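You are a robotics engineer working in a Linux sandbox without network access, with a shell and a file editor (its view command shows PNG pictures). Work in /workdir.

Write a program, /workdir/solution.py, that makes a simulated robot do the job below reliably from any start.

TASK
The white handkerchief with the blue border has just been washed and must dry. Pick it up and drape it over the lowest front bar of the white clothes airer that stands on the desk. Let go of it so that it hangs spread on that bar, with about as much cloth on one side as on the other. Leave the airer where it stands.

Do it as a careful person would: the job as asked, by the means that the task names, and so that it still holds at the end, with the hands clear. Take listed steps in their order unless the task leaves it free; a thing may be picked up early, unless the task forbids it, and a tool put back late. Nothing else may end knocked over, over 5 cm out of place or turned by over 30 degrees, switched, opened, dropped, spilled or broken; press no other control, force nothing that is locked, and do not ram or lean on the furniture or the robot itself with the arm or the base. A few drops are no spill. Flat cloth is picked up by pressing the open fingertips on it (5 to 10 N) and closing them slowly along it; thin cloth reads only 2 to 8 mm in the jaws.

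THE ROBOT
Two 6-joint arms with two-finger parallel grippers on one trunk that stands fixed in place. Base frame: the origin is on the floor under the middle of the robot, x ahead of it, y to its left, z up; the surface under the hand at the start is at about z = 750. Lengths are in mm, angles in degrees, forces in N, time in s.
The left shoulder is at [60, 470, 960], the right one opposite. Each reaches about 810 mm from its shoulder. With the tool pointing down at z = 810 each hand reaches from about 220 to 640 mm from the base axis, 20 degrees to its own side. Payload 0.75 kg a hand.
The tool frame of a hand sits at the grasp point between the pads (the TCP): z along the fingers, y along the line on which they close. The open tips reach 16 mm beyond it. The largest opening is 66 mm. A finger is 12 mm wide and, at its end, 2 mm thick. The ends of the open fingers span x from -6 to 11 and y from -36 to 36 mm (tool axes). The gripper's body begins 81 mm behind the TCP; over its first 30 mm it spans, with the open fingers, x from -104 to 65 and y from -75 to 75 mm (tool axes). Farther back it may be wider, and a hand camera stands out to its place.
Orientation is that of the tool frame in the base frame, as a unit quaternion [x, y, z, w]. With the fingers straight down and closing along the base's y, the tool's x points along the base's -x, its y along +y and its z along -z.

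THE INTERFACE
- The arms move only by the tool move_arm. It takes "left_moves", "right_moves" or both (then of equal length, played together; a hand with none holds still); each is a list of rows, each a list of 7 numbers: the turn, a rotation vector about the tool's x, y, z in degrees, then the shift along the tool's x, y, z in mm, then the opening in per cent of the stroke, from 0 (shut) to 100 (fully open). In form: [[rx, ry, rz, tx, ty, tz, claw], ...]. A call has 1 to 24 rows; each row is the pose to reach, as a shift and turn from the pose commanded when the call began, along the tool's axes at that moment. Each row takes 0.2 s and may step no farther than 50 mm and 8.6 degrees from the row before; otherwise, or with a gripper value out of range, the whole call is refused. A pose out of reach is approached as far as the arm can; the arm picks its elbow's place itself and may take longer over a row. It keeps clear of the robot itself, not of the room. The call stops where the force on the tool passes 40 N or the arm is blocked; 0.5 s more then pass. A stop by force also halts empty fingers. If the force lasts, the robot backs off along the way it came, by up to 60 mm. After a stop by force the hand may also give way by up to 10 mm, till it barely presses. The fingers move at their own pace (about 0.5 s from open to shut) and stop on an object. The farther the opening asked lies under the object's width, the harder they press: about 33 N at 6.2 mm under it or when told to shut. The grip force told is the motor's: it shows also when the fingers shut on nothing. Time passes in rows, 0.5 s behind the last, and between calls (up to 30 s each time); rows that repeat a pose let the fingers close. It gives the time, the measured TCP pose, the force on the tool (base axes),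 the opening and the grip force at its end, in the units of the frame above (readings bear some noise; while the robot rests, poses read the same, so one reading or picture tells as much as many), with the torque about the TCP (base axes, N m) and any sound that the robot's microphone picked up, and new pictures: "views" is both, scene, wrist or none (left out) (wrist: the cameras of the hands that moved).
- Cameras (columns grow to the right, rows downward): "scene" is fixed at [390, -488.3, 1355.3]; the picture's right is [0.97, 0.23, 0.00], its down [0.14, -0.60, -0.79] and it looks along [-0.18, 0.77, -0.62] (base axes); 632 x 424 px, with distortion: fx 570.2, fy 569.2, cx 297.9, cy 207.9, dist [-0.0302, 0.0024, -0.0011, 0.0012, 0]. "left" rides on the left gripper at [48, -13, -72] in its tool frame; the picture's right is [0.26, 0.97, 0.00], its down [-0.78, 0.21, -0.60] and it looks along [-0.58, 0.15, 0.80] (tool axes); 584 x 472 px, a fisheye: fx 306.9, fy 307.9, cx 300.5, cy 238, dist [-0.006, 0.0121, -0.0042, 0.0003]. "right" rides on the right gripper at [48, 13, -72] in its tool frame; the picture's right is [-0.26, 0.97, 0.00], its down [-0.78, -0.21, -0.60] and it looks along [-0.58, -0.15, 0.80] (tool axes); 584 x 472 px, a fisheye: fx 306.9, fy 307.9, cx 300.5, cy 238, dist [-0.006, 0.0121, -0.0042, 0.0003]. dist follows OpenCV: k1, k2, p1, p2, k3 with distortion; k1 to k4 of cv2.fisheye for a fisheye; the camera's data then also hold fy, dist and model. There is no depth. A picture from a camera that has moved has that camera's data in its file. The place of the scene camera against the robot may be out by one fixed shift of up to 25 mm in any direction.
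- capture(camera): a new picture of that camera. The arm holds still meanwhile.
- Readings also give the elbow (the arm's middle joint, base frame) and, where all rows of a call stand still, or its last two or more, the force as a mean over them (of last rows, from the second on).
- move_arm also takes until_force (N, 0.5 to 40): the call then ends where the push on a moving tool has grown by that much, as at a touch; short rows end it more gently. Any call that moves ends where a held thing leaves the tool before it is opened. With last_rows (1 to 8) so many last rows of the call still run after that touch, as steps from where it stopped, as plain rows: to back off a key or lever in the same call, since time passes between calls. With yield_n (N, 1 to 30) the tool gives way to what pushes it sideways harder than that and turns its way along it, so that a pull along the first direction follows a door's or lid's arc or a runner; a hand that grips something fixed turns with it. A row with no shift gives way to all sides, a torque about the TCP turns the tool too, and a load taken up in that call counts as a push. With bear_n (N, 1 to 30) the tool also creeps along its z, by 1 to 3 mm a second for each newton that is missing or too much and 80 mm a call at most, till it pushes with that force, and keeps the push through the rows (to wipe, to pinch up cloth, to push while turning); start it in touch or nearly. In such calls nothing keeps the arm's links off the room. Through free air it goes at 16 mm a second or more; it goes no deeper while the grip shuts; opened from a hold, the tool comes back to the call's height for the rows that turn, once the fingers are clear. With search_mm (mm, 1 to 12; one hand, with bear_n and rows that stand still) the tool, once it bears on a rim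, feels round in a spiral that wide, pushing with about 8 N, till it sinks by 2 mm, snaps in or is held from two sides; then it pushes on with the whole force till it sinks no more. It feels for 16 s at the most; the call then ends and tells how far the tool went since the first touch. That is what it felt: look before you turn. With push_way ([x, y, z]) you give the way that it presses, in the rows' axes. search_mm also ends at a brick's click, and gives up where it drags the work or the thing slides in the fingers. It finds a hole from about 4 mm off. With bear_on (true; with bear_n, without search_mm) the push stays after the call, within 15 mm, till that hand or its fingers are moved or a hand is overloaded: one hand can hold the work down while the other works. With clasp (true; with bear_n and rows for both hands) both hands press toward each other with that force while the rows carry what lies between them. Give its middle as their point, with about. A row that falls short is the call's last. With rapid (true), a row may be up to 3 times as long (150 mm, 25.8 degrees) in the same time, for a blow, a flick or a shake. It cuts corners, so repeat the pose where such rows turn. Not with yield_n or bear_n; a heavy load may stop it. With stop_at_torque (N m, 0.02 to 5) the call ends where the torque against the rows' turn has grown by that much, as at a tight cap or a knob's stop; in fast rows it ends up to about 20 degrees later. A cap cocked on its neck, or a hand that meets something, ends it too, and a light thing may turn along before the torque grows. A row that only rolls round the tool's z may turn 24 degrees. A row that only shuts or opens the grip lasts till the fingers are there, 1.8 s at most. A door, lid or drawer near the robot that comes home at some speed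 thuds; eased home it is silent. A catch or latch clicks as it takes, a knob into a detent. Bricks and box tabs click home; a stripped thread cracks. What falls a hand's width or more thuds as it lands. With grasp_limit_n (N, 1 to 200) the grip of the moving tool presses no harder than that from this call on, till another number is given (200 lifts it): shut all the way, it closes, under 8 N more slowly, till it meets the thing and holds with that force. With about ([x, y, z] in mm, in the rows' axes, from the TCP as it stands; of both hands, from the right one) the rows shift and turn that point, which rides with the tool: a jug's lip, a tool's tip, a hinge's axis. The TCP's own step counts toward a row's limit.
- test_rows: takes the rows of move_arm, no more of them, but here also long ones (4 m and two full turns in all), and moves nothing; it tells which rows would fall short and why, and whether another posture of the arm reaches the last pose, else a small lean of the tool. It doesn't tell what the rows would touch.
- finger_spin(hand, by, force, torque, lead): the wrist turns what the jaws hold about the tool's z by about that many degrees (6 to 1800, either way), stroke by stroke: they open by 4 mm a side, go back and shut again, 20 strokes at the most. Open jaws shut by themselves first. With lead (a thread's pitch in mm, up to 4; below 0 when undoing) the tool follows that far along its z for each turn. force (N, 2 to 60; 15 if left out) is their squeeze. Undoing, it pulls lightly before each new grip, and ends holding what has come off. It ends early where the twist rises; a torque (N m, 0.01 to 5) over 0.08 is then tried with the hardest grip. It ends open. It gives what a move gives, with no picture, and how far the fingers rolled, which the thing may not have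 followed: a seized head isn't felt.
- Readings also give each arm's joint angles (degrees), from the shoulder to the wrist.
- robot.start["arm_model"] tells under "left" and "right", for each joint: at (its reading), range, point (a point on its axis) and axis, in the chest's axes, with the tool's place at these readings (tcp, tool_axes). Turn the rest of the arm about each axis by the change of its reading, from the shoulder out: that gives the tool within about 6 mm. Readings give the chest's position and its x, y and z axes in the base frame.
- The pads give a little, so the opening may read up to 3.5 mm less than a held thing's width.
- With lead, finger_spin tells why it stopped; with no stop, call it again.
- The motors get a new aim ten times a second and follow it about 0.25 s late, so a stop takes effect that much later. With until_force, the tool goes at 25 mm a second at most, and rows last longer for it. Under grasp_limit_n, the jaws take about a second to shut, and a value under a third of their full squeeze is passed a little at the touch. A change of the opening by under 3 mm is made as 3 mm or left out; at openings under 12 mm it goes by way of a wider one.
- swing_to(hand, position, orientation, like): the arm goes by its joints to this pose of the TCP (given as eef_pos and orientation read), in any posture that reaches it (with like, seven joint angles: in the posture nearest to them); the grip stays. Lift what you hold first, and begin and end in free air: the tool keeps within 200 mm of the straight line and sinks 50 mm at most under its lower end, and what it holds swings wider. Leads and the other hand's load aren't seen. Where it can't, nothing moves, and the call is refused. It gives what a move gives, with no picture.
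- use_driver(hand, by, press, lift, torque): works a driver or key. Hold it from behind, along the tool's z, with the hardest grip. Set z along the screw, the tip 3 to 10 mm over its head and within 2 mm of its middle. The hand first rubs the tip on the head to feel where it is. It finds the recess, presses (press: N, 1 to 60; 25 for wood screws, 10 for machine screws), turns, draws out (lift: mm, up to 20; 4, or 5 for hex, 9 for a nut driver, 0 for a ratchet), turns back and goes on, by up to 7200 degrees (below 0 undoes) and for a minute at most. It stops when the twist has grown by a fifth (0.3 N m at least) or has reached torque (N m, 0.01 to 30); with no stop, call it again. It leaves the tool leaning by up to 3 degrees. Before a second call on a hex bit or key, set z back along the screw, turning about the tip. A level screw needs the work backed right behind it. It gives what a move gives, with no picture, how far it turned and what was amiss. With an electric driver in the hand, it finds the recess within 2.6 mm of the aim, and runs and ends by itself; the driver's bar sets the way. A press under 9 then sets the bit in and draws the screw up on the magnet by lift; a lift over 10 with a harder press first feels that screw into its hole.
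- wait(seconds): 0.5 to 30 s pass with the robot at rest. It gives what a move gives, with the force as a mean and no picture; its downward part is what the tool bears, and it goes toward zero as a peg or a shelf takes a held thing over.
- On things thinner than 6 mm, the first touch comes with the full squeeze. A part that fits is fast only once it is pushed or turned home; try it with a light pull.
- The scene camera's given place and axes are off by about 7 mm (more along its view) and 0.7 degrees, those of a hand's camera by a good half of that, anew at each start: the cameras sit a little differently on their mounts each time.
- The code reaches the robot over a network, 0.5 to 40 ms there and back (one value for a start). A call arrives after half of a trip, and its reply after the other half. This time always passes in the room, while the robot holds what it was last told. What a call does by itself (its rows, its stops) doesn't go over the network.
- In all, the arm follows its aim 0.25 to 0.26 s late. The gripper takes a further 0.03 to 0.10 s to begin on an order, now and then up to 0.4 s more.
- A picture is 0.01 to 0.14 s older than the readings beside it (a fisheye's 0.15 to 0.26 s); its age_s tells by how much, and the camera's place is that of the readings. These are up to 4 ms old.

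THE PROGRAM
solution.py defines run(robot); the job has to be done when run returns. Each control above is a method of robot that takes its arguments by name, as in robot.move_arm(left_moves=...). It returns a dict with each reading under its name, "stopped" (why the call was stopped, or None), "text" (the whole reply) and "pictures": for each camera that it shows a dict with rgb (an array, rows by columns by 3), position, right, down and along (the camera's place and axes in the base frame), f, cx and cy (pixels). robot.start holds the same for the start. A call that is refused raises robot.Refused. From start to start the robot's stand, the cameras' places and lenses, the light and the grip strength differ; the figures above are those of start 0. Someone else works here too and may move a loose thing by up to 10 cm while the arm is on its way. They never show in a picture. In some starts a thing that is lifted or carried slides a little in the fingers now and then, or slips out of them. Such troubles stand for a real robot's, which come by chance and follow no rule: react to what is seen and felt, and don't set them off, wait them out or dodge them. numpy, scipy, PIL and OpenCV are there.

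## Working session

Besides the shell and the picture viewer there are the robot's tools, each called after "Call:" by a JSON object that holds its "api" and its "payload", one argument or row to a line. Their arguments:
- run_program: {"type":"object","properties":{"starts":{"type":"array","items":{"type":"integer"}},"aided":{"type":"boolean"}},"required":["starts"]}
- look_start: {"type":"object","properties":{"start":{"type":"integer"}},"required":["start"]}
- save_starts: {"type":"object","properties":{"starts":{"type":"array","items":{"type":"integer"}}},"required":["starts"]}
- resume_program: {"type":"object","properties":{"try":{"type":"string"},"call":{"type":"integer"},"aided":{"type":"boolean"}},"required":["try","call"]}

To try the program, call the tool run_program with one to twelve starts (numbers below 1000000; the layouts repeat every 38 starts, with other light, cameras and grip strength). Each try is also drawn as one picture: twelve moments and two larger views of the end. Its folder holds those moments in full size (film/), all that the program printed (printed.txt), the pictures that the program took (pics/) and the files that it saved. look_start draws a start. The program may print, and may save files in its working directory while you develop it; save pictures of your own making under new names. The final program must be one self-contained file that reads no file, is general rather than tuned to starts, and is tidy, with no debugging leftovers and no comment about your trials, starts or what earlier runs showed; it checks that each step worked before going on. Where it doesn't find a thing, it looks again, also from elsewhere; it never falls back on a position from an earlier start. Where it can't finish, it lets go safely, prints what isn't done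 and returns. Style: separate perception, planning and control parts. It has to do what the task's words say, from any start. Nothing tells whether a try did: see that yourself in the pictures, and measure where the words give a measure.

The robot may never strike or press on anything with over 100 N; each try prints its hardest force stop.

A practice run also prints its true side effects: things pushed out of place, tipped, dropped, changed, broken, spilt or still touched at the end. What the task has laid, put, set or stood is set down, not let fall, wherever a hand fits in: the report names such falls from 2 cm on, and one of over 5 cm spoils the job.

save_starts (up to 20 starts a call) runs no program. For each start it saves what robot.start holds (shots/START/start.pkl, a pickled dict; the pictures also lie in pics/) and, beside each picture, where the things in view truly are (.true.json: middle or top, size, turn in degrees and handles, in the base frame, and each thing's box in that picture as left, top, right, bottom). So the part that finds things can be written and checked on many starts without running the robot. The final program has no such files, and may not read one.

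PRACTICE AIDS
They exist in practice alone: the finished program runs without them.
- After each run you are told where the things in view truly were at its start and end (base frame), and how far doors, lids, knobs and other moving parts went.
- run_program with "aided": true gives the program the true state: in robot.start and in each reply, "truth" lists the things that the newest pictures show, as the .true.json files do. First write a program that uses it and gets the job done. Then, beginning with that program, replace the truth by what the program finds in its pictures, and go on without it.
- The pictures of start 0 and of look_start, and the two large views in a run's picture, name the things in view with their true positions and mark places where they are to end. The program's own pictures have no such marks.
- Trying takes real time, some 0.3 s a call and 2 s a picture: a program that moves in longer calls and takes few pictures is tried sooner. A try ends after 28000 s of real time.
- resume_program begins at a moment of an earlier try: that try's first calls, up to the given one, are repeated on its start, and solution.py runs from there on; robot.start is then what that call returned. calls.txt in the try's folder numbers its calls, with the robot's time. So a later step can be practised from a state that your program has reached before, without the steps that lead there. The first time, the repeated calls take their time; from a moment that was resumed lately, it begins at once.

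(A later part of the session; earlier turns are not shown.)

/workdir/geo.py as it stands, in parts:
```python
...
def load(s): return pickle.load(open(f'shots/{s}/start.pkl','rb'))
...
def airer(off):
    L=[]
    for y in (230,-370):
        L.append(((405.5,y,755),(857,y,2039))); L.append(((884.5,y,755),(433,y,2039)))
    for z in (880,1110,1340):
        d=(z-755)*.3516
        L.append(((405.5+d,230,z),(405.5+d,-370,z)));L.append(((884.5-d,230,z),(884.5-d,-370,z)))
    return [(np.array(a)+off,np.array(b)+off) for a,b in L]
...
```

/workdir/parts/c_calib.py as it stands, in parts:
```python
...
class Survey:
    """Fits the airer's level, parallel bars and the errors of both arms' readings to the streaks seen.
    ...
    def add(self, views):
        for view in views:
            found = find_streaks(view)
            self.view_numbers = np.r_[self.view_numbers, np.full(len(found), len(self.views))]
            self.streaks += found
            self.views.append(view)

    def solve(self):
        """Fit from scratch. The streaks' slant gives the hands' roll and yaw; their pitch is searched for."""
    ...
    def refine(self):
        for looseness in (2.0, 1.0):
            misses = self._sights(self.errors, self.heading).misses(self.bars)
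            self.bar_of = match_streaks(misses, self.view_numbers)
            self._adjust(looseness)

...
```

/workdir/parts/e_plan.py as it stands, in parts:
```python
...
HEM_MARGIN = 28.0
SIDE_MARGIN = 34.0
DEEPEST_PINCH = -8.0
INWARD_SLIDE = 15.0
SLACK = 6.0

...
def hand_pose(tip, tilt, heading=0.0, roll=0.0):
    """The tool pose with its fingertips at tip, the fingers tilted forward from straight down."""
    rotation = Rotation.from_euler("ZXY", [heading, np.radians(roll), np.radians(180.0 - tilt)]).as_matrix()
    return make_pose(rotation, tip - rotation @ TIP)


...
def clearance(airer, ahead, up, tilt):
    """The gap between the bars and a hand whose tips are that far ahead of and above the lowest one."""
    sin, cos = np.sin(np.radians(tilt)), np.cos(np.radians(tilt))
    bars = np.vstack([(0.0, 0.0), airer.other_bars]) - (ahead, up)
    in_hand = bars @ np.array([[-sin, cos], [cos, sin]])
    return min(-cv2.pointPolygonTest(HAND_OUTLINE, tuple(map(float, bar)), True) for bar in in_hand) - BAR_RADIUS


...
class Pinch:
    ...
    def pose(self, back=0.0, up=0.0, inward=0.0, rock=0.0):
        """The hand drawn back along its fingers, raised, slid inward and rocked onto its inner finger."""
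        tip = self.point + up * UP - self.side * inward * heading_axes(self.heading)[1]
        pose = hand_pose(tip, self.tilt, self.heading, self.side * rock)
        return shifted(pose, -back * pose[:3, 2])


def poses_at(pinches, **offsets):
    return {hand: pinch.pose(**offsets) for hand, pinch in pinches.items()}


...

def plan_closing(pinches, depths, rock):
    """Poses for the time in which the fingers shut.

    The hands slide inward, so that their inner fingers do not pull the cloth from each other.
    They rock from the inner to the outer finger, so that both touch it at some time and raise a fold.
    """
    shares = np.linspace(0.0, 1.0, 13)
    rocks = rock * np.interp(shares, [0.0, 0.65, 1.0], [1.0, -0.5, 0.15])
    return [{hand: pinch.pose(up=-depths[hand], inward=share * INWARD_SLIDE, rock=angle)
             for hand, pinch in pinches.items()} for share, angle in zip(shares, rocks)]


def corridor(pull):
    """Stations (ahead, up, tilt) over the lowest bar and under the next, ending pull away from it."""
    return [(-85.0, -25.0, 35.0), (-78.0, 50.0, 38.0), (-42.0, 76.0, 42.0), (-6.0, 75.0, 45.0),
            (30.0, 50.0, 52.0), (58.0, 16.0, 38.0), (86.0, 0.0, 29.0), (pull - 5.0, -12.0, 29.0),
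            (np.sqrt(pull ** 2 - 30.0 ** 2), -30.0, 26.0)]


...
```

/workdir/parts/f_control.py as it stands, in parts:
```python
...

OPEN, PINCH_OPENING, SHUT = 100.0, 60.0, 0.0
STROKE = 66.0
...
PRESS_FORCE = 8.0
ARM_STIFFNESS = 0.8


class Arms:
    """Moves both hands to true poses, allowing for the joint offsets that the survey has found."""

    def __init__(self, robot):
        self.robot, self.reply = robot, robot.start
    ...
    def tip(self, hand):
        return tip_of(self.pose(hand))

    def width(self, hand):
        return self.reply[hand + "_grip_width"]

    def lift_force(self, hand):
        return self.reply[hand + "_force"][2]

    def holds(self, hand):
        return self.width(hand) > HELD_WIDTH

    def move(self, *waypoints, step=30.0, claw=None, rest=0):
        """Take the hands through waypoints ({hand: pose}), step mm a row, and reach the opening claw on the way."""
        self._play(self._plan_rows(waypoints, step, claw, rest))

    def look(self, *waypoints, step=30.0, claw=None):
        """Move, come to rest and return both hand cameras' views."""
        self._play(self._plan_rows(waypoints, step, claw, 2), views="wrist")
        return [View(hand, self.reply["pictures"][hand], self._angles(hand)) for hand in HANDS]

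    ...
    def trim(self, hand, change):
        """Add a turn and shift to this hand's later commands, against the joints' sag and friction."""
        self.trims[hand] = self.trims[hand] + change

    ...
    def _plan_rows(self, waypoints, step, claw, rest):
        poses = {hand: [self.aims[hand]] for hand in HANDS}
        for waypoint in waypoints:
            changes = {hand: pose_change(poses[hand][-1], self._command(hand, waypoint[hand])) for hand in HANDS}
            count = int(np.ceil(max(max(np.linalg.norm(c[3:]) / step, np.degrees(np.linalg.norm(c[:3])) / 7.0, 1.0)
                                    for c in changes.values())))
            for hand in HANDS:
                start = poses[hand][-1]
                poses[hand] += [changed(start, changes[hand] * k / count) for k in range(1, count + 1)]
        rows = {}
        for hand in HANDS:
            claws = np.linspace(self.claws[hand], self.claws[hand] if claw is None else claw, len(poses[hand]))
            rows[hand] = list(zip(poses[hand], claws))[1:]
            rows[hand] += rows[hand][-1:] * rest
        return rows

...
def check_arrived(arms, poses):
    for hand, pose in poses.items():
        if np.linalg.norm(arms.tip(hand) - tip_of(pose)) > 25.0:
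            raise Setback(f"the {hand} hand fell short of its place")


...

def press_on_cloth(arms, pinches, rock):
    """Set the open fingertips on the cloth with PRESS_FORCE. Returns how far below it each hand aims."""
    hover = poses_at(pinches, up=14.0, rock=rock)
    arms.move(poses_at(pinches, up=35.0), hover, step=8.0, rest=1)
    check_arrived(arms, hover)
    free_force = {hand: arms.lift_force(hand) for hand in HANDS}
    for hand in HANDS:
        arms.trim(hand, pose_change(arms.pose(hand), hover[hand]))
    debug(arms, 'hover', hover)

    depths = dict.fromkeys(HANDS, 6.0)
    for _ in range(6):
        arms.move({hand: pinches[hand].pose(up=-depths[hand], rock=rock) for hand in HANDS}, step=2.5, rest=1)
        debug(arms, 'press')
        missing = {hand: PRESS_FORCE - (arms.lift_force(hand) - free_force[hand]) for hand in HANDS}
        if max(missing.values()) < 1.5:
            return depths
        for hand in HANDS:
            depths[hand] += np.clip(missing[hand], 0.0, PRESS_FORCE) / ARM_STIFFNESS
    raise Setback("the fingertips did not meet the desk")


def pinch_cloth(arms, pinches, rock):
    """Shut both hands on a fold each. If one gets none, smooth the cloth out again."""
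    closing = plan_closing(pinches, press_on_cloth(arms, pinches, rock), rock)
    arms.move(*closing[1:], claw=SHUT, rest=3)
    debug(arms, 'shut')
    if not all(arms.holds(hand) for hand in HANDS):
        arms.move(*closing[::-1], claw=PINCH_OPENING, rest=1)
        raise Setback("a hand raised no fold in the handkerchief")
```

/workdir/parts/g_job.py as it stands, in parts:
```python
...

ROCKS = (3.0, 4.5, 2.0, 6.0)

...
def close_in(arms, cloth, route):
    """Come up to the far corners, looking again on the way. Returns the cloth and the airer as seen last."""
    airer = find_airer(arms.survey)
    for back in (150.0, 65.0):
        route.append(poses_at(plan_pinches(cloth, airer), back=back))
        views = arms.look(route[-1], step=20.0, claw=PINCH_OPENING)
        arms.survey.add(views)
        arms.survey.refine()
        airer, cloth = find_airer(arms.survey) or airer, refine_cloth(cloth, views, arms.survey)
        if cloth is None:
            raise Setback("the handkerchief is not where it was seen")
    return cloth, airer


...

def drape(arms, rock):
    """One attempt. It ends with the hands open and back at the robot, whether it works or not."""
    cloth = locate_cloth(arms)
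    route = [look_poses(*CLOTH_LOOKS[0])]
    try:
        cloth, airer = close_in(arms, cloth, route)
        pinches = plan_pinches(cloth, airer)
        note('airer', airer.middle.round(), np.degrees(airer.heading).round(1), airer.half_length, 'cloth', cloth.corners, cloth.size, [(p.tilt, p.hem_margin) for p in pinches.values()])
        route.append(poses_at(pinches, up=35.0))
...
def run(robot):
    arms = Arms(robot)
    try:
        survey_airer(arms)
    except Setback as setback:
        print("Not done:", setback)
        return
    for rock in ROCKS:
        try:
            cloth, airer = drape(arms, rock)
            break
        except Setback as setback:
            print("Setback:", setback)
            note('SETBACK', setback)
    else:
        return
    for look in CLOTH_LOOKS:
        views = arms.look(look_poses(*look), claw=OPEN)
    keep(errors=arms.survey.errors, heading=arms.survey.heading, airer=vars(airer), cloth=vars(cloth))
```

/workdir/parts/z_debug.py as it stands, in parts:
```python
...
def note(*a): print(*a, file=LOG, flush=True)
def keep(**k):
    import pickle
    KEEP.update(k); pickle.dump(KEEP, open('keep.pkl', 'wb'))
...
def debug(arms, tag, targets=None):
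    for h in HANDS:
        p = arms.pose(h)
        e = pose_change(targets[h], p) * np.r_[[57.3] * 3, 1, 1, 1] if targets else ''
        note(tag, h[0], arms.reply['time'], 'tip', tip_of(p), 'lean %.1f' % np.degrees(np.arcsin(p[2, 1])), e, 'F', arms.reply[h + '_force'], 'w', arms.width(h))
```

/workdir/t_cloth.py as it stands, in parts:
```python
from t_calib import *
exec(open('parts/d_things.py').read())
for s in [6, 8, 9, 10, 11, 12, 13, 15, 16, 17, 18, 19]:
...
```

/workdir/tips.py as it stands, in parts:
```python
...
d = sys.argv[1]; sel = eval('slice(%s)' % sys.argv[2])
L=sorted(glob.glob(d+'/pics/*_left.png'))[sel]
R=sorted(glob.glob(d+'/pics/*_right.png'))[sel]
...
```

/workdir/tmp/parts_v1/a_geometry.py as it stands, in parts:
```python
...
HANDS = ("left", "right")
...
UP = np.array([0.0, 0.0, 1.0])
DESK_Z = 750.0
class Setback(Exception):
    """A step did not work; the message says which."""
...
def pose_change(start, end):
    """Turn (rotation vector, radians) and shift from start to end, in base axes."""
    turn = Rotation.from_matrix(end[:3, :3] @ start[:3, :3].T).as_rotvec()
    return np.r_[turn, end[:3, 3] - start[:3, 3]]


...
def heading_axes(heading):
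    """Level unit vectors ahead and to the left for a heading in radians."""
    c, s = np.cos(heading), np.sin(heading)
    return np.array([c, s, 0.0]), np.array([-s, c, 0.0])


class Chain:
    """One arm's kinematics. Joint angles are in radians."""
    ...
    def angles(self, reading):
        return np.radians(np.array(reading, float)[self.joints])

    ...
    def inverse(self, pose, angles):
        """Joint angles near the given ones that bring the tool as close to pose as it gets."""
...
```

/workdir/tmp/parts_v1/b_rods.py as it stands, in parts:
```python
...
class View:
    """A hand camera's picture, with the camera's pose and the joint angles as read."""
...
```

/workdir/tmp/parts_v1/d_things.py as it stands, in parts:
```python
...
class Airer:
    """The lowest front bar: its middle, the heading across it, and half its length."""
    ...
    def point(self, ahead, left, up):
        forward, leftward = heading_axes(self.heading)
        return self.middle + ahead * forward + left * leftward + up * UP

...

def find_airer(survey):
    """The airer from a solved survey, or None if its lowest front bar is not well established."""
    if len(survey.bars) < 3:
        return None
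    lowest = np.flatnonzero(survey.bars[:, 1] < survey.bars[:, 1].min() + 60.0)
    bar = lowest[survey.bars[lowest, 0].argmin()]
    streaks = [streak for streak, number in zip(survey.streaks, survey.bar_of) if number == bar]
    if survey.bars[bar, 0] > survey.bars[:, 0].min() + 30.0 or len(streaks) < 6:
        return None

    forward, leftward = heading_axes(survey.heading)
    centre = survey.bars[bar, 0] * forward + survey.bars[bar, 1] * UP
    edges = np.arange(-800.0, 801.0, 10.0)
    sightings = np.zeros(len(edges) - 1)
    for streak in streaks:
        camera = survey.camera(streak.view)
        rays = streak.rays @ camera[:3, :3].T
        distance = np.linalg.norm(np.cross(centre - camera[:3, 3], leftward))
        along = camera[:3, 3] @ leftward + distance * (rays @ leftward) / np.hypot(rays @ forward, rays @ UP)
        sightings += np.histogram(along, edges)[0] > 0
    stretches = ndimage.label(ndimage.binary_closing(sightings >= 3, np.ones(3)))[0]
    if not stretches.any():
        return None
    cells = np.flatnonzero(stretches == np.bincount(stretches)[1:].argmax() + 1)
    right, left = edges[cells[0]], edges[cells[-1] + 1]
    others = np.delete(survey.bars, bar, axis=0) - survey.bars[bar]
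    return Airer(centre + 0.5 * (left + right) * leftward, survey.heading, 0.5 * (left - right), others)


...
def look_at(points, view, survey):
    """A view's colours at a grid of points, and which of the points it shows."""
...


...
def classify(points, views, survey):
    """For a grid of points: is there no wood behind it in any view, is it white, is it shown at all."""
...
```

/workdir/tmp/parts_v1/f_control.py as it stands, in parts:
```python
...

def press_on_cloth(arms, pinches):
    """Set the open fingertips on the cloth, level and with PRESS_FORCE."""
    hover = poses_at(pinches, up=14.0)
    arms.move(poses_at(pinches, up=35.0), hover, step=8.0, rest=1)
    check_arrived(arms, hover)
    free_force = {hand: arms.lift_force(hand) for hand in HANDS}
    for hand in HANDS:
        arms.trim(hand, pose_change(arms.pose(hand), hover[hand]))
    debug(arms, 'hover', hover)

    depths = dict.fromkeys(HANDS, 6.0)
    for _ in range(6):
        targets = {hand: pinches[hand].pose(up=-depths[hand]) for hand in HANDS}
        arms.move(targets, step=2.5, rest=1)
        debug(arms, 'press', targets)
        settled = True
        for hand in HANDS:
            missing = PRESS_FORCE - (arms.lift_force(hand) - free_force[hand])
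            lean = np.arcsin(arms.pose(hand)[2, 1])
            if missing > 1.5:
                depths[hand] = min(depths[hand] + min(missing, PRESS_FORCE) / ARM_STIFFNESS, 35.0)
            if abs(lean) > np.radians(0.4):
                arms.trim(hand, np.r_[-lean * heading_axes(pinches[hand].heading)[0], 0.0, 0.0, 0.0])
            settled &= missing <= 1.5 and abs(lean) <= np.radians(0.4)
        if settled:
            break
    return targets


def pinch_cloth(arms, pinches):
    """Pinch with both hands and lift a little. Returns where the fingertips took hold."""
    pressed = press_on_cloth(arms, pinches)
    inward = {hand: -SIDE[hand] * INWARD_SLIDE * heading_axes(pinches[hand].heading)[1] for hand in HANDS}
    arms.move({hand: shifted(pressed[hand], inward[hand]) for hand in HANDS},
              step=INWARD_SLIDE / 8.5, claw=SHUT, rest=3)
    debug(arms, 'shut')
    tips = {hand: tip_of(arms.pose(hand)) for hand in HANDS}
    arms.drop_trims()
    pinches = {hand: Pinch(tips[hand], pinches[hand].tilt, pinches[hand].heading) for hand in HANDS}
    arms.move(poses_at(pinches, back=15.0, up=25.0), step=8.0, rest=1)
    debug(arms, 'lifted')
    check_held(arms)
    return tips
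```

```bash
cd /workdir && python3 - <<'EOF'
p='parts/e_plan.py'; s=open(p).read()
a=s.index('def plan_closing'); b=s.index('def corridor')
s=s[:a]+s[b:]
s=s.replace('SIDE_MARGIN = 34.0','SIDE_MARGIN = 44.0').replace('INWARD_SLIDE = 15.0\n','')
open(p,'w').write(s)

p='parts/f_control.py'; s=open(p).read()
s=s[:s.index('def press_on_cloth')]+'''def press_on_cloth(arms, pinches):
    """Set the open fingertips on the cloth, trimming the commands until they press with PRESS_FORCE."""
    hover = poses_at(pinches, up=14.0)
    arms.move(poses_at(pinches, up=35.0), hover, step=8.0, rest=1)
    check_arrived(arms, hover)
    free_force = {hand: arms.lift_force(hand) for hand in HANDS}
    debug(arms, 'hover', hover)
    for hand in HANDS:
        arms.trim(hand, pose_change(arms.pose(hand), pinches[hand].pose(up=8.0)))
    for _ in range(6):
        arms.move(poses_at(pinches), step=2.5, rest=1)
        debug(arms, 'press')
        missing = {hand: PRESS_FORCE - (arms.lift_force(hand) - free_force[hand]) for hand in HANDS}
        if max(missing.values()) < 1.5:
            return
        for hand in HANDS:
            arms.trim(hand, np.r_[0.0, 0.0, 0.0, -UP * np.clip(missing[hand], 0.0, PRESS_FORCE) / ARM_STIFFNESS])
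    raise Setback("the fingertips did not meet the desk")


def feel_level(arms, pinches):
    """The lean at which both fingers touch: rocked away from it to either side, a pressing hand rises."""
    felt = {hand: [] for hand in HANDS}
    for rock in (ROCK, -ROCK):
        arms.move(poses_at(pinches, rock=rock), rest=1)
        debug(arms, 'rock')
        for hand in HANDS:
            felt[hand].append((arms.lean(hand), arms.tip(hand)[2]))
    levels = {}
    for hand in HANDS:
        (low_lean, low_z), (high_lean, high_z) = sorted(felt[hand])
        levels[hand] = 0.5 * (low_lean + high_lean) + (low_z - high_z) / (arms.width(hand) + FINGER_THICKNESS)
    note('levels', {h: round(np.degrees(v), 2) for h, v in levels.items()})
    return levels


def trim_lean(arms, pinches, levels):
    """Trim the commands towards the given leans. Returns the larger of the errors."""
    errors = {hand: levels[hand] - arms.lean(hand) for hand in HANDS}
    for hand in HANDS:
        arms.trim(hand, np.r_[errors[hand] * heading_axes(pinches[hand].heading)[0], 0.0, 0.0, 0.0])
    note('   off level', np.degrees(list(errors.values())).round(2).tolist(), [arms.width(h) for h in HANDS])
    return max(map(abs, errors.values()))


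def pinch_cloth(arms, pinches):
    """Shut both hands on a fold each. If one gets none, smooth the cloth out again.

    The hands first slide inward as they shut, so that their inner fingers do not pull the cloth from each other.
    """
    press_on_cloth(arms, pinches)
    levels = feel_level(arms, pinches)
    for _ in range(4):
        arms.move(poses_at(pinches), rest=1)
        if trim_lean(arms, pinches, levels) < np.radians(0.3):
            break
    for inward, claw in CLOSING:
        arms.move(poses_at(pinches, inward=inward), claw=claw, rest=1)
        trim_lean(arms, pinches, levels)
    debug(arms, 'shut')
    if not all(arms.holds(hand) for hand in HANDS):
        for inward, claw in CLOSING[-2::-1] + [(0.0, OPEN)]:
            arms.move(poses_at(pinches, inward=inward), claw=claw)
        raise Setback("a hand raised no fold in the handkerchief")


'''
s=s.replace('ARM_STIFFNESS = 0.8\n','''ARM_STIFFNESS = 0.8
FINGER_THICKNESS = 2.0
CLAW_STEP = 6.0
ROCK = 3.5
# Stages of shutting on the cloth, as (inward slide, opening).
CLOSING = [(8.0, 76.0), (14.0, 52.0), (14.0, SHUT)]
''')
s=s.replace('''    def width(self, hand):''','''    def lean(self, hand):
        """By how many radians the line between the fingertips rises to the left."""
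        return np.arcsin(self.pose(hand)[2, 1])

    def width(self, hand):''')
s=s.replace('''            count = int(np.ceil(max(max(np.linalg.norm(c[3:]) / step, np.degrees(np.linalg.norm(c[:3])) / 7.0, 1.0)
                                    for c in changes.values())))
''','''            count = int(np.ceil(max(max(np.linalg.norm(c[3:]) / step, np.degrees(np.linalg.norm(c[:3])) / 7.0, least)
                                    for c in changes.values())))
''')
s=s.replace('''        poses = {hand: [self.aims[hand]] for hand in HANDS}
''','''        poses = {hand: [self.aims[hand]] for hand in HANDS}
        claws = self.claws if claw is None else dict.fromkeys(HANDS, claw)
        least = max(1.0, *(abs(claws[hand] - self.claws[hand]) / CLAW_STEP / len(waypoints) for hand in HANDS))
''')
s=s.replace('''            claws = np.linspace(self.claws[hand], self.claws[hand] if claw is None else claw, len(poses[hand]))
            rows[hand] = list(zip(poses[hand], claws))[1:]
''','''            rows[hand] = list(zip(poses[hand], np.linspace(self.claws[hand], claws[hand], len(poses[hand]))))[1:]
''')
s=s.replace('OPEN, PINCH_OPENING, SHUT = 100.0, 60.0, 0.0','OPEN, AJAR, SHUT = 100.0, 60.0, 0.0')
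open(p,'w').write(s)

p='parts/g_job.py'; s=open(p).read()
s=s.replace('step=20.0, claw=PINCH_OPENING)','step=20.0)').replace('PINCH_OPENING','AJAR').replace('pinch_cloth(arms, pinches, rock)','pinch_cloth(arms, pinches)').replace('def drape(arms, rock)','def drape(arms)').replace('drape(arms, rock)','drape(arms)').replace('for rock in ROCKS:','for _ in range(ATTEMPTS):').replace('ROCKS = (3.0, 4.5, 2.0, 6.0)','ATTEMPTS = 4')
open(p,'w').write(s)
EOF
./build.sh
```

```text
(no output)
```

Call:
{"api": "run_program", "payload": {
  "starts": [9,20,21,25,27]
}}

```text
start 9: the program ran to its end; ended at 74 s after 29 calls; force stops 0; side effects: none; picture: runs/022_start9/film.png
truly, at the start (base frame, mm): white handkerchief middle [292.0, 1.0, 750.0], its own corners [[142.0, 143.0, 721.0], [147.0, -157.0, 742.0], [451.0, -142.0, 751.0], [428.0, 168.0, 751.0]], 93% lying open; spray bottle middle [680.0, -435.0, 885.0], turned -70.0 degrees; blue check shirt middle [602.0, 417.0, 767.0], its own corners (two of the hem, then the upper outer ends) [[647.0, 238.0, 761.0], [792.0, 469.0, 753.0], [679.0, 543.0, 754.0], [498.0, 288.0, 751.0]], the middle of its top edge [708.0, 352.0, 751.0], 32% lying open
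truly, at the end (base frame, mm): white handkerchief middle [445.0, 18.0, 804.0], its own corners [[391.0, 181.0, 752.0], [369.0, -120.0, 752.0], [487.0, -136.0, 751.0], [499.0, 169.0, 754.0]], 38% lying open
truly, parts that move: lint roller drum turns from 0 (shut) to 360 (open) degrees: -0 at the start, -0 to -0 on the way, -0 at the end; blue peg arm turns from 0 (shut) to 22 (open) degrees: -0 at the start, -0 to -0 on the way, -0 at the end; red peg arm turns from 0 (shut) to 22 (open) degrees: -0 at the start, -0 to -0 on the way, -0 at the end; green peg arm turns from 0 (shut) to 22 (open) degrees: -0 at the start, -0 to -0 on the way, -0 at the end

start 20: the program ran to its end; ended at 71 s after 29 calls; force stops 0; side effects: none; picture: runs/022_start20/film.png
truly, at the start (base frame, mm): white handkerchief middle [292.0, -49.0, 750.0], its own corners [[142.0, 93.0, 721.0], [147.0, -207.0, 742.0], [451.0, -192.0, 751.0], [428.0, 118.0, 751.0]], 93% lying open
truly, at the end (base frame, mm): white handkerchief middle [451.0, -43.0, 804.0], its own corners [[404.0, 118.0, 753.0], [380.0, -182.0, 752.0], [510.0, -199.0, 753.0], [508.0, 113.0, 751.0]], 38% lying open
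truly, parts that move: lint roller drum turns from 0 (shut) to 360 (open) degrees: -0 at the start, -0 to -0 on the way, -0 at the end; blue peg arm turns from 0 (shut) to 22 (open) degrees: -0 at the start, -0 to -0 on the way, -0 at the end; red peg arm turns from 0 (shut) to 22 (open) degrees: -0 at the start, -0 to -0 on the way, -0 at the end; green peg arm turns from 0 (shut) to 22 (open) degrees: -0 at the start, -0 to -0 on the way, -0 at the end

start 21: the program ran to its end; ended at 72 s after 29 calls; force stops 0; side effects: none; picture: runs/022_start21/film.png
truly, at the start (base frame, mm): white handkerchief middle [292.0, 1.0, 750.0], its own corners [[142.0, 143.0, 721.0], [147.0, -157.0, 742.0], [451.0, -142.0, 751.0], [428.0, 168.0, 751.0]], 93% lying open; spray bottle trigger middle [667.0, -401.0, 975.0], turned to -0.0 degrees (shut 0.0, open 20.0)
truly, at the end (base frame, mm): white handkerchief middle [446.0, 17.0, 805.0], its own corners [[388.0, 175.0, 752.0], [374.0, -126.0, 752.0], [499.0, -131.0, 751.0], [504.0, 174.0, 755.0]], 38% lying open
truly, parts that move: spray bottle trigger turns from 0 (shut) to 20 (open) degrees: -0 at the start, -0 to -0 on the way, -0 at the end; lint roller drum turns from 0 (shut) to 360 (open) degrees: -0 at the start, -0 to -0 on the way, -0 at the end; blue peg arm turns from 0 (shut) to 22 (open) degrees: -0 at the start, -0 to -0 on the way, -0 at the end; red peg arm turns from 0 (shut) to 22 (open) degrees: -0 at the start, -0 to -0 on the way, -0 at the end; green peg arm turns from 0 (shut) to 22 (open) degrees: -0 at the start, -0 to -0 on the way, -0 at the end

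start 25: the program ran to its end; ended at 65 s after 29 calls; force stops 0; side effects: none; picture: runs/022_start25/film.png
truly, at the start (base frame, mm): white handkerchief middle [292.0, -49.0, 750.0], its own corners [[142.0, 93.0, 721.0], [147.0, -207.0, 742.0], [451.0, -192.0, 751.0], [428.0, 118.0, 751.0]], 93% lying open
truly, at the end (base frame, mm): white handkerchief middle [451.0, -43.0, 804.0], its own corners [[399.0, 119.0, 753.0], [379.0, -182.0, 752.0], [501.0, -201.0, 751.0], [518.0, 111.0, 752.0]], 40% lying open
truly, parts that move: lint roller drum turns from 0 (shut) to 360 (open) degrees: -0 at the start, -0 to -0 on the way, -0 at the end; blue peg arm turns from 0 (shut) to 22 (open) degrees: -0 at the start, -0 to -0 on the way, -0 at the end; red peg arm turns from 0 (shut) to 22 (open) degrees: -0 at the start, -0 to -0 on the way, -0 at the end; green peg arm turns from 0 (shut) to 22 (open) degrees: -0 at the start, -0 to -0 on the way, -0 at the end

start 27: the program ran to its end; ended at 73 s after 29 calls; force stops 0; side effects: none; picture: runs/022_start27/film.png
truly, at the start (base frame, mm): white handkerchief middle [292.0, -49.0, 750.0], its own corners [[142.0, 93.0, 721.0], [147.0, -207.0, 742.0], [451.0, -192.0, 751.0], [428.0, 118.0, 751.0]], 93% lying open; spray bottle trigger middle [667.0, -451.0, 975.0], turned to -0.0 degrees (shut 0.0, open 20.0); blue check shirt middle [602.0, 367.0, 767.0], its own corners (two of the hem, then the upper outer ends) [[647.0, 188.0, 761.0], [792.0, 419.0, 753.0], [679.0, 493.0, 754.0], [498.0, 238.0, 751.0]], the middle of its top edge [708.0, 302.0, 751.0], 32% lying open
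truly, at the end (base frame, mm): white handkerchief middle [443.0, -39.0, 804.0], its own corners [[387.0, 123.0, 752.0], [365.0, -179.0, 753.0], [495.0, -195.0, 751.0], [488.0, 118.0, 754.0]], 40% lying open
truly, parts that move: spray bottle trigger turns from 0 (shut) to 20 (open) degrees: -0 at the start, -0 to -0 on the way, -0 at the end; lint roller drum turns from 0 (shut) to 360 (open) degrees: -0 at the start, -0 to -0 on the way, -0 at the end; blue peg arm turns from 0 (shut) to 22 (open) degrees: -0 at the start, -0 to -0 on the way, -0 at the end; red peg arm turns from 0 (shut) to 22 (open) degrees: -0 at the start, -0 to -0 on the way, -0 at the end; green peg arm turns from 0 (shut) to 22 (open) degrees: -0 at the start, -0 to -0 on the way, -0 at the end
```

```bash
cd /workdir; for s in 9 20 21 25 27; do echo "== $s"; grep -E "^(levels|   off|shut|SET)" runs/022_start$s/log.txt | cut -c1-120; done
```

```text
== 9
levels {'left': np.float64(0.01), 'right': np.float64(-0.5)}
   off level [0.81, -1.04] [65.8, 65.8]
   off level [0.41, 0.0] [65.8, 65.8]
   off level [0.27, 0.0] [65.9, 65.9]
   off level [-0.05, 0.23] [48.4, 48.7]
   off level [-0.25, 0.02] [33.8, 34.4]
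   off level [-0.3, -0.64] [1.9, 7.3]
shut l 45.1 tip [414.7 100.4 752.3] lean 0.3  F [-0.1, -1.7, 9.0] w 1.9
shut r 45.1 tip [428.8 -83.  753.9] lean 0.1  F [0.5, 2.6, 10.0] w 7.3
== 20
levels {'left': np.float64(-0.29), 'right': np.float64(0.67)}
   off level [0.57, 0.24] [65.6, 65.9]
   off level [-0.12, 0.24] [65.9, 65.9]
   off level [-0.15, 0.16] [49.6, 48.6]
   off level [0.04, 0.09] [32.6, 33.0]
   off level [0.1, -0.34] [1.9, 1.9]
shut l 43.6 tip [400.4  40.5 749.1] lean -0.4  F [-1.7, 6.3, 8.7] w 1.9
shut r 43.6 tip [ 413.6 -138.1  746.4] lean 1.0  F [-0.8, -1.7, 8.9] w 1.9
== 21
levels {'left': np.float64(0.01), 'right': np.float64(0.25)}
   off level [1.16, -0.55] [65.7, 65.9]
   off level [-0.09, -0.01] [65.9, 65.9]
   off level [0.03, -0.02] [49.7, 49.5]
   off level [-0.11, -0.01] [32.8, 33.7]
   off level [0.54, -0.05] [2.0, 8.6]
shut l 44.0 tip [404.7  90.8 747.7] lean -0.5  F [-2.5, 5.5, 10.2] w 2.0
shut r 44.0 tip [420.1 -80.3 749.2] lean 0.3  F [-3.7, -5.7, 11.7] w 8.6
== 25
levels {'left': np.float64(-0.04), 'right': np.float64(-0.04)}
   off level [0.81, -0.47] [65.9, 65.9]
   off level [-0.01, -0.12] [65.9, 65.9]
   off level [0.13, 0.2] [49.0, 48.6]
   off level [0.05, -0.01] [33.5, 33.5]
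   off level [-0.14, -0.29] [1.8, 1.8]
shut l 37.8 tip [407.6  55.5 752. ] lean 0.1  F [-5.6, 9.9, 9.5] w 1.8
shut r 37.8 tip [ 420.5 -135.   747.3] lean 0.3  F [-0.8, -2.5, 10.2] w 1.8
== 27
levels {'left': np.float64(-0.03), 'right': np.float64(-0.03)}
   off level [1.49, -0.29] [65.7, 65.8]
   off level [0.05, 0.01] [65.8, 65.9]
   off level [-0.16, -0.01] [50.7, 50.0]
   off level [-0.11, -0.09] [33.5, 33.5]
   off level [0.5, -0.29] [2.1, 1.8]
shut l 45.1 tip [407.   35.6 751.7] lean -0.5  F [3.3, -6.3, 8.6] w 2.1
shut r 45.1 tip [ 420.9 -138.7  750. ] lean 0.3  F [-1.2, -3.0, 9.4] w 1.8
```

View /workdir/runs/022_start21/film.png

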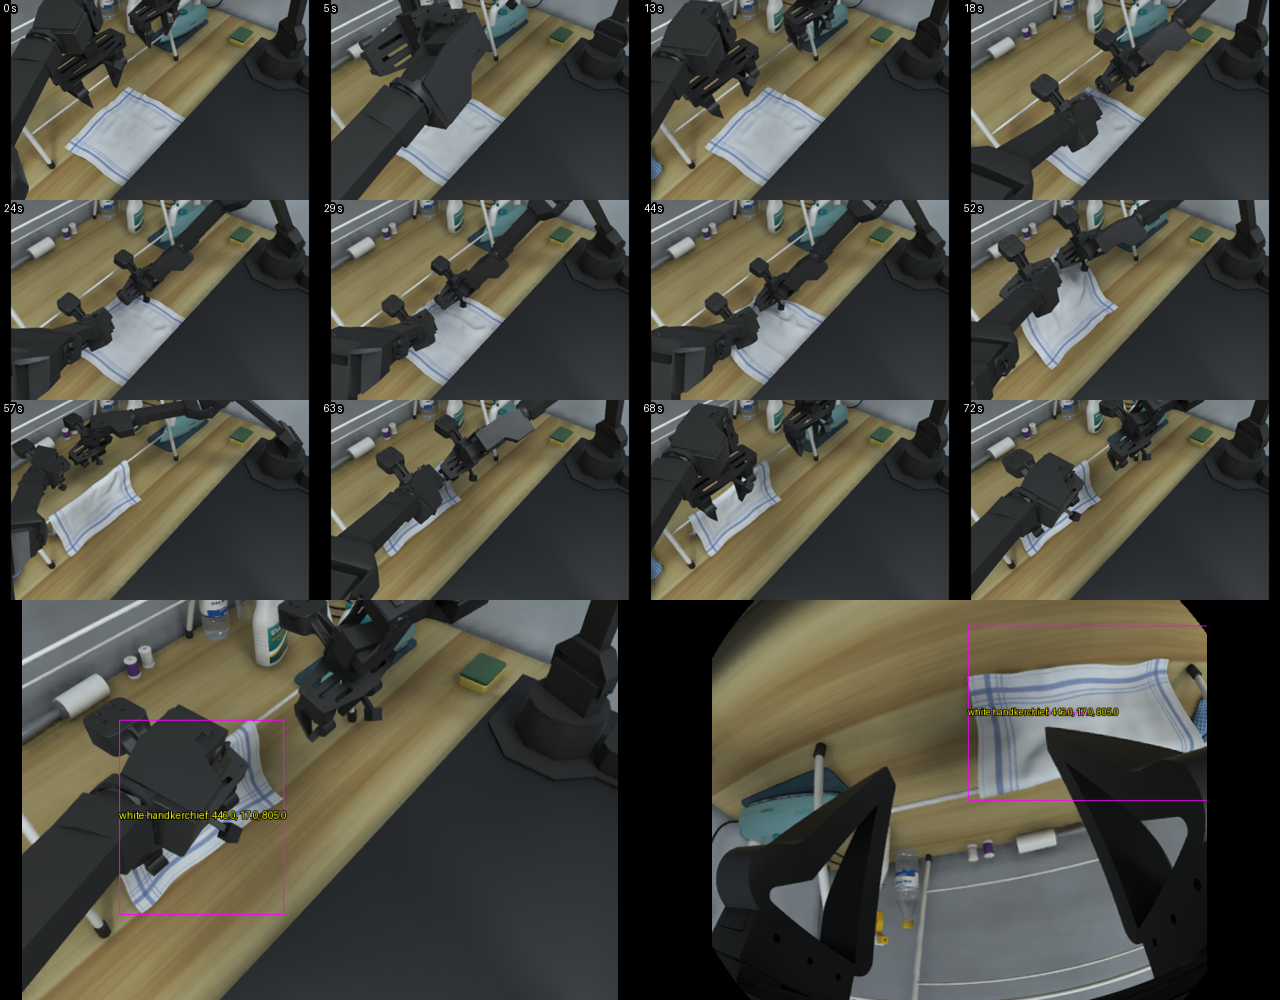

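```bash
cd /workdir && cut -c1-190 runs/022_start21/log.txt
```

```text
survey [21  8  9  8 10  8  7] -0.0
airer [445. -70. 868.] -0.0 290.0 cloth {'left': array([424.3, 159.3, 751. ]), 'right': array([ 446.3, -143.3,  751. ])} 303.4651728141322 [(37.0, 28.0), (37.0, 28.0)]
hover l 24.1 tip [398.5 114.2 768.2] lean 0.2 [ 0.2 -0.1  0.2 -1.1  0.7  3.2] F [-7.6, 11.0, 7.0] w 66.1
hover r 24.1 tip [ 414.3 -101.6  768.8] lean 0.2 [ 0.2 -0.1  0.  -1.  -0.2  3.8] F [-7.5, -9.7, 6.9] w 66.1
press l 26.9 tip [400.7 112.3 747.4] lean 0.0  F [-8.3, 10.9, 9.0] w 66.1
press r 26.9 tip [ 417.5 -100.5  749.4] lean 0.1  F [-6.4, -6.1, 8.9] w 66.1
press l 28.4 tip [404.1 109.3 747.1] lean -0.4  F [-7.3, 9.2, 14.4] w 66.1
press r 28.4 tip [419.9 -98.3 748.9] lean 0.2  F [-7.6, -8.1, 15.0] w 66.1
rock l 29.4 tip [404.6 107.9 748.2] lean 1.7  F [-8.1, 14.3, 13.7] w 65.5
rock r 29.4 tip [422.3 -95.3 750. ] lean -1.9  F [-7.1, -11.4, 13.8] w 65.5
rock l 30.5 tip [406.7 104.8 749.5] lean -3.8  F [2.6, -9.0, 11.0] w 66.1
rock r 30.5 tip [423.4 -92.9 750.6] lean 3.5  F [2.2, 8.7, 14.3] w 66.1
levels {'left': np.float64(0.01), 'right': np.float64(0.25)}
   off level [1.16, -0.55] [65.7, 65.9]
   off level [-0.09, -0.01] [65.9, 65.9]
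   off level [0.03, -0.02] [49.7, 49.5]
   off level [-0.11, -0.01] [32.8, 33.7]
   off level [0.54, -0.05] [2.0, 8.6]
shut l 44.0 tip [404.7  90.8 747.7] lean -0.5  F [-2.5, 5.5, 10.2] w 2.0
shut r 44.0 tip [420.1 -80.3 749.2] lean 0.3  F [-3.7, -5.7, 11.7] w 8.6
carry l 45.6 tip [394.1  91.6 772.7] lean 1.0 [  1.    0.5  -0.1  -1.4   1.2 -12. ] F [5.9, -8.4, -9.0] w 2.0
carry r 45.6 tip [410.2 -83.8 772.6] lean -1.2 [ -1.3   0.6   0.   -0.6  -2.5 -13.6] F [6.3, 10.2, -9.2] w 8.3
carry l 48.9 tip [367.5  91.2 902.2] lean 1.6 [  1.6   0.9   0.2   0.5   2.6 -15.8] F [0.1, 1.9, -9.8] w 2.0
carry r 48.9 tip [367.6 -80.7 902. ] lean -1.8 [ -1.8   0.9  -0.2   0.6  -2.6 -16. ] F [1.6, 0.4, -8.3] w 8.3
carry l 51.9 tip [473.6  87.2 922.8] lean -0.5 [-0.5  0.3  0.1 -1.6 -0.7  4.7] F [-5.2, 6.2, 2.4] w 2.0
carry r 51.9 tip [472.9 -76.7 923.4] lean 0.2 [ 0.2 -0.1  0.1 -2.5  0.8  5.3] F [-5.3, -5.6, 3.5] w 8.3
carry l 55.3 tip [559.  87. 840.] lean -0.4 [-0.4  0.1 -0.2 -2.2 -1.   1.9] F [-21.0, 20.3, 0.8] w 2.0
carry r 55.3 tip [559.6 -75.7 841.8] lean 0.3 [ 0.3 -0.2  0.  -1.7  1.8  3.7] F [-21.3, -19.0, -0.7] w 8.3
```

```bash
cd /workdir && cat > fmax.py <<'EOF'
import sys, glob, pickle, numpy as np
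for d in sorted(sum([glob.glob('runs/%s_*' % a) for a in sys.argv[1:]], [])):
    k = pickle.load(open(d + '/keep.pkl', 'rb'))
    out = []
    for h in ('left', 'right'):
        F = np.array([np.linalg.norm(r[h + '_force']) for r in k['replies']]); i = F.argmax()
        out.append('%s %.0f at %s q4 %.0f' % (h[0], F[i], np.round(k['replies'][i][h + '_eef_pos']), k['replies'][i][h + '_joint angles'][3]))
    print(d, *out)
EOF
python3 fmax.py 021 022
```

```text
runs/021_start20 l 33 at [560.  55. 859.] q4 39 r 20 at [ 561. -144.  859.] q4 67
runs/021_start21 l 27 at [562. 110. 862.] q4 58 r 25 at [557. -87. 863.] q4 54
runs/021_start22 l 27 at [502.  57. 865.] q4 61 r 18 at [ 358. -124.  774.] q4 116
runs/021_start23 l 33 at [561.  59. 864.] q4 38 r 25 at [ 566. -149.  865.] q4 67
runs/021_start24 l 23 at [507.  42. 867.] q4 59 r 19 at [ 365. -152.  768.] q4 117
runs/021_start25 l 33 at [570.  67. 859.] q4 38 r 23 at [ 568. -143.  864.] q4 66
runs/021_start26 l 25 at [507.  48. 861.] q4 57 r 20 at [ 365. -150.  771.] q4 117
runs/021_start27 l 33 at [564.  66. 864.] q4 38 r 23 at [ 557. -132.  869.] q4 70
runs/021_start28 l 26 at [512.  63. 862.] q4 61 r 20 at [ 513. -138.  863.] q4 80
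runs/021_start29 l 31 at [558.  54. 867.] q4 44 r 21 at [ 562. -139.  867.] q4 65
runs/021_start30 l 26 at [513.  60. 860.] q4 58 r 22 at [ 516. -148.  862.] q4 79
runs/021_start9 l 26 at [563. 113. 862.] q4 58 r 28 at [560. -85. 864.] q4 53
runs/022_start20 l 21 at [ 293.  126. 1051.] q4 76 r 21 at [ 562. -141.  857.] q4 66
runs/022_start21 l 29 at [563.  96. 862.] q4 52 r 29 at [559. -75. 862.] q4 48
runs/022_start25 l 34 at [566.  48. 860.] q4 29 r 23 at [ 566. -132.  864.] q4 64
runs/022_start27 l 22 at [292.  77. 973.] q4 77 r 23 at [ 553. -122.  869.] q4 69
runs/022_start9 l 28 at [565. 102. 862.] q4 52 r 30 at [563. -72. 864.] q4 46
```

```bash
cd /workdir && cat > t_corr.py <<'EOF'
import pickle, numpy as np
exec(''.join(open('parts/'+f).read() for f in ('a_geometry.py','b_rods.py','c_calib.py','d_things.py','e_plan.py')))
np.set_printoptions(linewidth=200,suppress=True,precision=0)
k=pickle.load(open('runs/022_start25/keep.pkl','rb')); ch=Chain(k['start'],'left')
A=Airer(np.array([446.,-120,872]),0.0,300,np.array([[81,233.],[157,466]]))
q0=ch.angles(k['replies'][-8]['left_joint angles'])
for up in (-45,-30,-15,0,15,30):
    ahead=np.sqrt(118**2-up**2); row=[]
    for tilt in (23,26,29,32,35,38,41,44):
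        q=ch.inverse(hand_pose(A.point(ahead,120+55,up),tilt),q0)
        row.append('%3.0f/%2.0f'%(clearance(A,ahead,up,tilt),np.degrees(q[2])))
    print(up,round(ahead),*row)
print([round(clearance(A,*s)) for s in corridor(118)], [round(np.degrees(ch.inverse(hand_pose(A.point(a,175,u),t),q0)[2])) for a,u,t in corridor(118)])
EOF
python3 t_corr.py
```

```text
-45 109  22/34  17/41  13/46  10/51   6/54   2/58   1/61   3/63
-30 114  36/29  30/37  25/43  20/47  15/52  12/55   8/58   4/61
-15 117  22/23  32/33  38/40  33/45  27/50  22/53  17/57  13/60
0 118  12/15  23/29  33/37  44/43  41/48  35/52  30/56  25/59
15 117   4/11  15/27  25/36  35/41  44/46  47/51  43/55  37/58
30 114  -2/14   8/25  17/35  27/41  33/46  32/51  31/54  30/58
[71, 85, 82, 70, 52, 35, 41, 39, 30] [93, 88, 84, 81, 81, 68, 51, 41, 37]
```

```bash
cd /workdir && cat > lib.py <<'EOF'
import pickle, glob, time, sys, numpy as np
from PIL import Image
exec(''.join(open(f).read() for f in sorted(glob.glob('parts/[a-e]_*.py'))))
np.set_printoptions(linewidth=200,suppress=True,precision=1)
def load(d):
    """-> keep dict, chains, list of view pairs"""
    k=pickle.load(open(d+'/keep.pkl','rb')); ch={h:Chain(k['start'],h) for h in HANDS}
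    files=sorted(glob.glob(d+'/pics/*_left.png'))[1:]; V=[]
    for r,f in zip([r for r in k['replies'] if r['pictures']],files):
        V.append([View(h,dict(r['pictures'][h],rgb=np.array(Image.open(f.replace('left',h)).convert('RGB'))),ch[h].angles(r[h+'_joint angles'])) for h in HANDS])
    return k,ch,V
EOF
cat > t_match.py <<'EOF'
from lib import *
for d in sorted(glob.glob('runs/022_*'))+sorted(glob.glob('runs/021_start2[2468]')):
    k,ch,V=load(d); S=Survey(ch)
    for v in V[:5]: S.add(v)
    S.solve(); low=np.argmin(S.bars[:,0])
    for v in V[5:]: S.add(v)
    S.refine()
    print(d[5:],'low',low,[ ''.join('L' if b==low else '.' if b<0 else 'b' for b in S.bar_of[S.view_numbers==n]) for n in range(8,len(S.views))])
EOF
python3 t_match.py
```

```text
022_start20 low 1 ['Lbb.', 'bbL...', 'bbL.b', 'bLb...', 'L.bb.b.', 'bb.L..', 'L..bb..', 'Lb...b.', 'b.Lb', 'b.L.', 'b.bbL.', 'bbbL..', '.bbb.L', 'bb.Lb..']
022_start21 low 0 ['Lb.', 'bLb.', 'L.bb', 'Lb.b', 'L..bb.', 'bb.L..', '.L..bb.', 'Lb...b..', '.bL.', 'b.L.', 'b.Lbb.', 'bbb.L.', '.Lbb.b', 'bb.Lb.']
022_start25 low 0 ['b.Lb', 'Lb.b.', '.bLb.', 'Lb.b.', 'L.b.b.', 'L.bb..', 'L...bb.', 'L.b..', '.bL.', 'b.L.', '.bLbb.', 'bbLb...', '.bb.Lb', 'b.bL.b']
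022_start27 low 0 ['Lb.b.', 'Lb.b.', 'Lb.b.', 'Lb..', 'L..bb.', 'b.bL..', 'L...bb.', 'Lb.....b', '.bL.', 'b.L..', 'b.bbL.', 'bbb.L..', '.bL.bb', 'bb.L.']
022_start9 low 0 ['Lb.b.', 'Lbb..', 'Lb.b.', 'Lb.b..', 'L..bb.', 'bb.L..', 'L...bb', 'L.b....b', '.bL.', 'bL..', 'bb.Lb.', 'bbbL..', '.bLb.', 'bb.L.b']
021_start22 low 0 ['Lbb..', 'Lb..', 'Lb.b.', 'Lbb.b..', '.L.bb', '..bbL.', '.L..bb', '.Lb...', '.b.L', 'b.Lb..', 'Lb.bb.', 'bLbb....', '.bLb.', 'bb.L.']
021_start24 low 0 ['L.b.', 'bL.b.', 'L.bb.', 'bL.b.', 'L....b', '.bb.L.', '..L.bb.', 'L..b..', '.bL.', 'b.bL.', 'L.bbb.', 'bbLb....', '.Lbb.', 'bb..L.']
021_start26 low 0 ['L.b.', 'Lb.b..', 'Lb.b.', 'Lb.b..', '.L.bb.', 'L..bb.', '..L.b.b', '.L..b.', '.bL.', 'b.bL..', 'b.Lbb.', 'bbLb..', '.bbL.', 'Lb.b..']
021_start28 low 0 ['Lbb..', 'Lbb..b..', 'Lb.bb.', 'Lbb.b.', 'L..bb.', '.bb.L.', '.L..bb', '.L.b..', 'b.L.', 'bb.Lb..', 'bL.bb.', 'bbLb...', '.Lbb.', 'bLb..']
```

```bash
cd /workdir && cat >> parts/d_things.py <<'EOF'
def measure_drape(views, survey, airer):
    """How wide the cloth hangs on the bar, and how long it is on the robot's side."""
    height = airer.middle[2] - DESK_Z
    down, out = np.arange(15.0, height, 5.0), np.arange(0.0, 200.0, 5.0)
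    profile = [(10.0, 15.0)] + [(0.0, -drop) for drop in down] + [(-reach, -height) for reach in out]
    sagging = 0.7 * np.hypot(out, height) + 0.3 * (out + height)
    lengths = np.r_[0.0, down, sagging]
    lefts = np.arange(-airer.half_length - 30.0, airer.half_length + 30.0, 5.0)
    points = np.array([[airer.point(ahead, left, up) for left in lefts] for ahead, up in profile])
    covered = classify(points, views, survey)[0]
    cells = np.cumprod(covered[1:], axis=0).sum(axis=0)
    hanging = longest_run(~covered[0] & (cells >= 3))
    return (5.0 * len(hanging), np.median(lengths[cells[hanging]])) if len(hanging) else (0.0, 0.0)


EOF
python3 - <<'EOF'
p='parts/d_things.py'; s=open(p).read()
s=s.replace('''def find_airer(survey):''','''def longest_run(flags):
    """The indices of the longest stretch of true flags; short gaps are bridged."""
    stretches, count = ndimage.label(ndimage.binary_closing(flags, np.ones(3)))
    return np.flatnonzero(stretches == (np.bincount(stretches)[1:].argmax() + 1 if count else -1))


def find_airer(survey):''')
s=s.replace('''    stretches = ndimage.label(ndimage.binary_closing(sightings >= 3, np.ones(3)))[0]
    if not stretches.any():
        return None
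    cells = np.flatnonzero(stretches == np.bincount(stretches)[1:].argmax() + 1)
''','''    cells = longest_run(sightings >= 3)
    if not len(cells):
        return None
''')
open(p,'w').write(s)
EOF
cat > t_end.py <<'EOF'
from lib import *
for d in sorted(sum([glob.glob('runs/%s_*' % a) for a in sys.argv[1:]], [])):
    k,ch,V=load(d); S=Survey(ch); S.errors=k['errors']; S.heading=k['heading']; A=Airer(**k['airer'])
    print(d[5:], 'end', measure_drape(sum(V[-3:],[]),S,A), 'one', measure_drape(V[-3],S,A), 'two', measure_drape(V[-3]+V[-2],S,A), 'flat', measure_drape(V[4],S,A))
EOF
python3 t_end.py 021 022 | sed 's/np.float64//g; s/\(\.[0-9]\)[0-9]*/\1/g'
```

```text
021_start20 end (155.0, (136.7)) one (140.0, (142.7)) two (155.0, (136.7)) flat (30.0, (35.0))
021_start21 end (300.0, (145.0)) one (110.0, (148.2)) two (300.0, (145.0)) flat (30.0, (30.0))
021_start22 end (300.0, (149.4)) one (145.0, (149.4)) two (300.0, (149.4)) flat (5.0, (55.0))
021_start23 end (315.0, (152.7)) one (150.0, (155.8)) two (315.0, (152.7)) flat (35.0, (45.0))
021_start24 end (305.0, (150.9)) one (190.0, (150.9)) two (305.0, (150.9)) flat (0.0, 0.0)
021_start25 end (320.0, (136.0)) one (150.0, (144.4)) two (325.0, (136.0)) flat (0.0, 0.0)
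021_start26 end (305.0, (142.1)) one (130.0, (146.8)) two (305.0, (142.1)) flat (15.0, (40.0))
021_start27 end (310.0, (146.0)) one (170.0, (146.0)) two (315.0, (146.0)) flat (0.0, 0.0)
021_start28 end (315.0, (142.9)) one (145.0, (145.9)) two (315.0, (142.9)) flat (15.0, (25.0))
021_start29 end (305.0, (146.2)) one (160.0, (149.2)) two (305.0, (146.2)) flat (0.0, 0.0)
021_start30 end (315.0, (142.4)) one (145.0, (145.3)) two (315.0, (142.4)) flat (15.0, (25.0))
021_start9 end (165.0, (153.6)) one (125.0, (147.6)) two (170.0, (153.6)) flat (0.0, 0.0)
022_start20 end (150.0, (139.6)) one (150.0, (139.6)) two (150.0, (139.6)) flat (35.0, (40.0))
022_start21 end (305.0, (146.1)) one (110.0, (143.1)) two (305.0, (146.1)) flat (35.0, (30.0))
022_start25 end (320.0, (138.2)) one (150.0, (143.9)) two (320.0, (139.6)) flat (0.0, 0.0)
022_start27 end (310.0, (152.1)) one (170.0, (153.6)) two (315.0, (150.6)) flat (0.0, 0.0)
022_start9 end (150.0, (152.1)) one (135.0, (146.3)) two (155.0, (152.1)) flat (0.0, 0.0)
```

```bash
cd /workdir && cat > t_end2.py <<'EOF'
from lib import *
rows=[]
for d in ['runs/022_start20','runs/022_start9','runs/022_start21']:
    k,ch,V=load(d); S=Survey(ch); S.errors=k['errors']; S.heading=k['heading']; A=Airer(**k['airer'])
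    h=122; prof=[(10+0*u,u) for u in range(40,0,-4)]+[(0,-x) for x in range(0,h,4)]+[(-x,-h) for x in range(0,120,4)]
    P=np.array([[A.point(a,l,u) for l in np.arange(340,-160,-4)] for a,u in prof]); ims=[]
    for v in sum(V[-3:],[]):
        c,sh=look_at(P,v,S); cov=classify(P,[v],S)[0]; c[~sh]=(255,0,255); c[sh&~cov]*=(1,.6,.6); ims.append(np.pad(c,((1,1),(1,1),(0,0))))
    cov=classify(P,sum(V[-3:],[]),S)[0]; ims.append(np.pad(np.dstack([cov*255.]*3),((1,1),(1,1),(0,0))))
    rows.append(np.hstack(ims))
Image.fromarray(np.vstack(rows).astype(np.uint8)).resize((7*127*2,3*73*2),Image.NEAREST).save('tmp/m.png')
EOF
python3 t_end2.py
```

```text
(no output)
```

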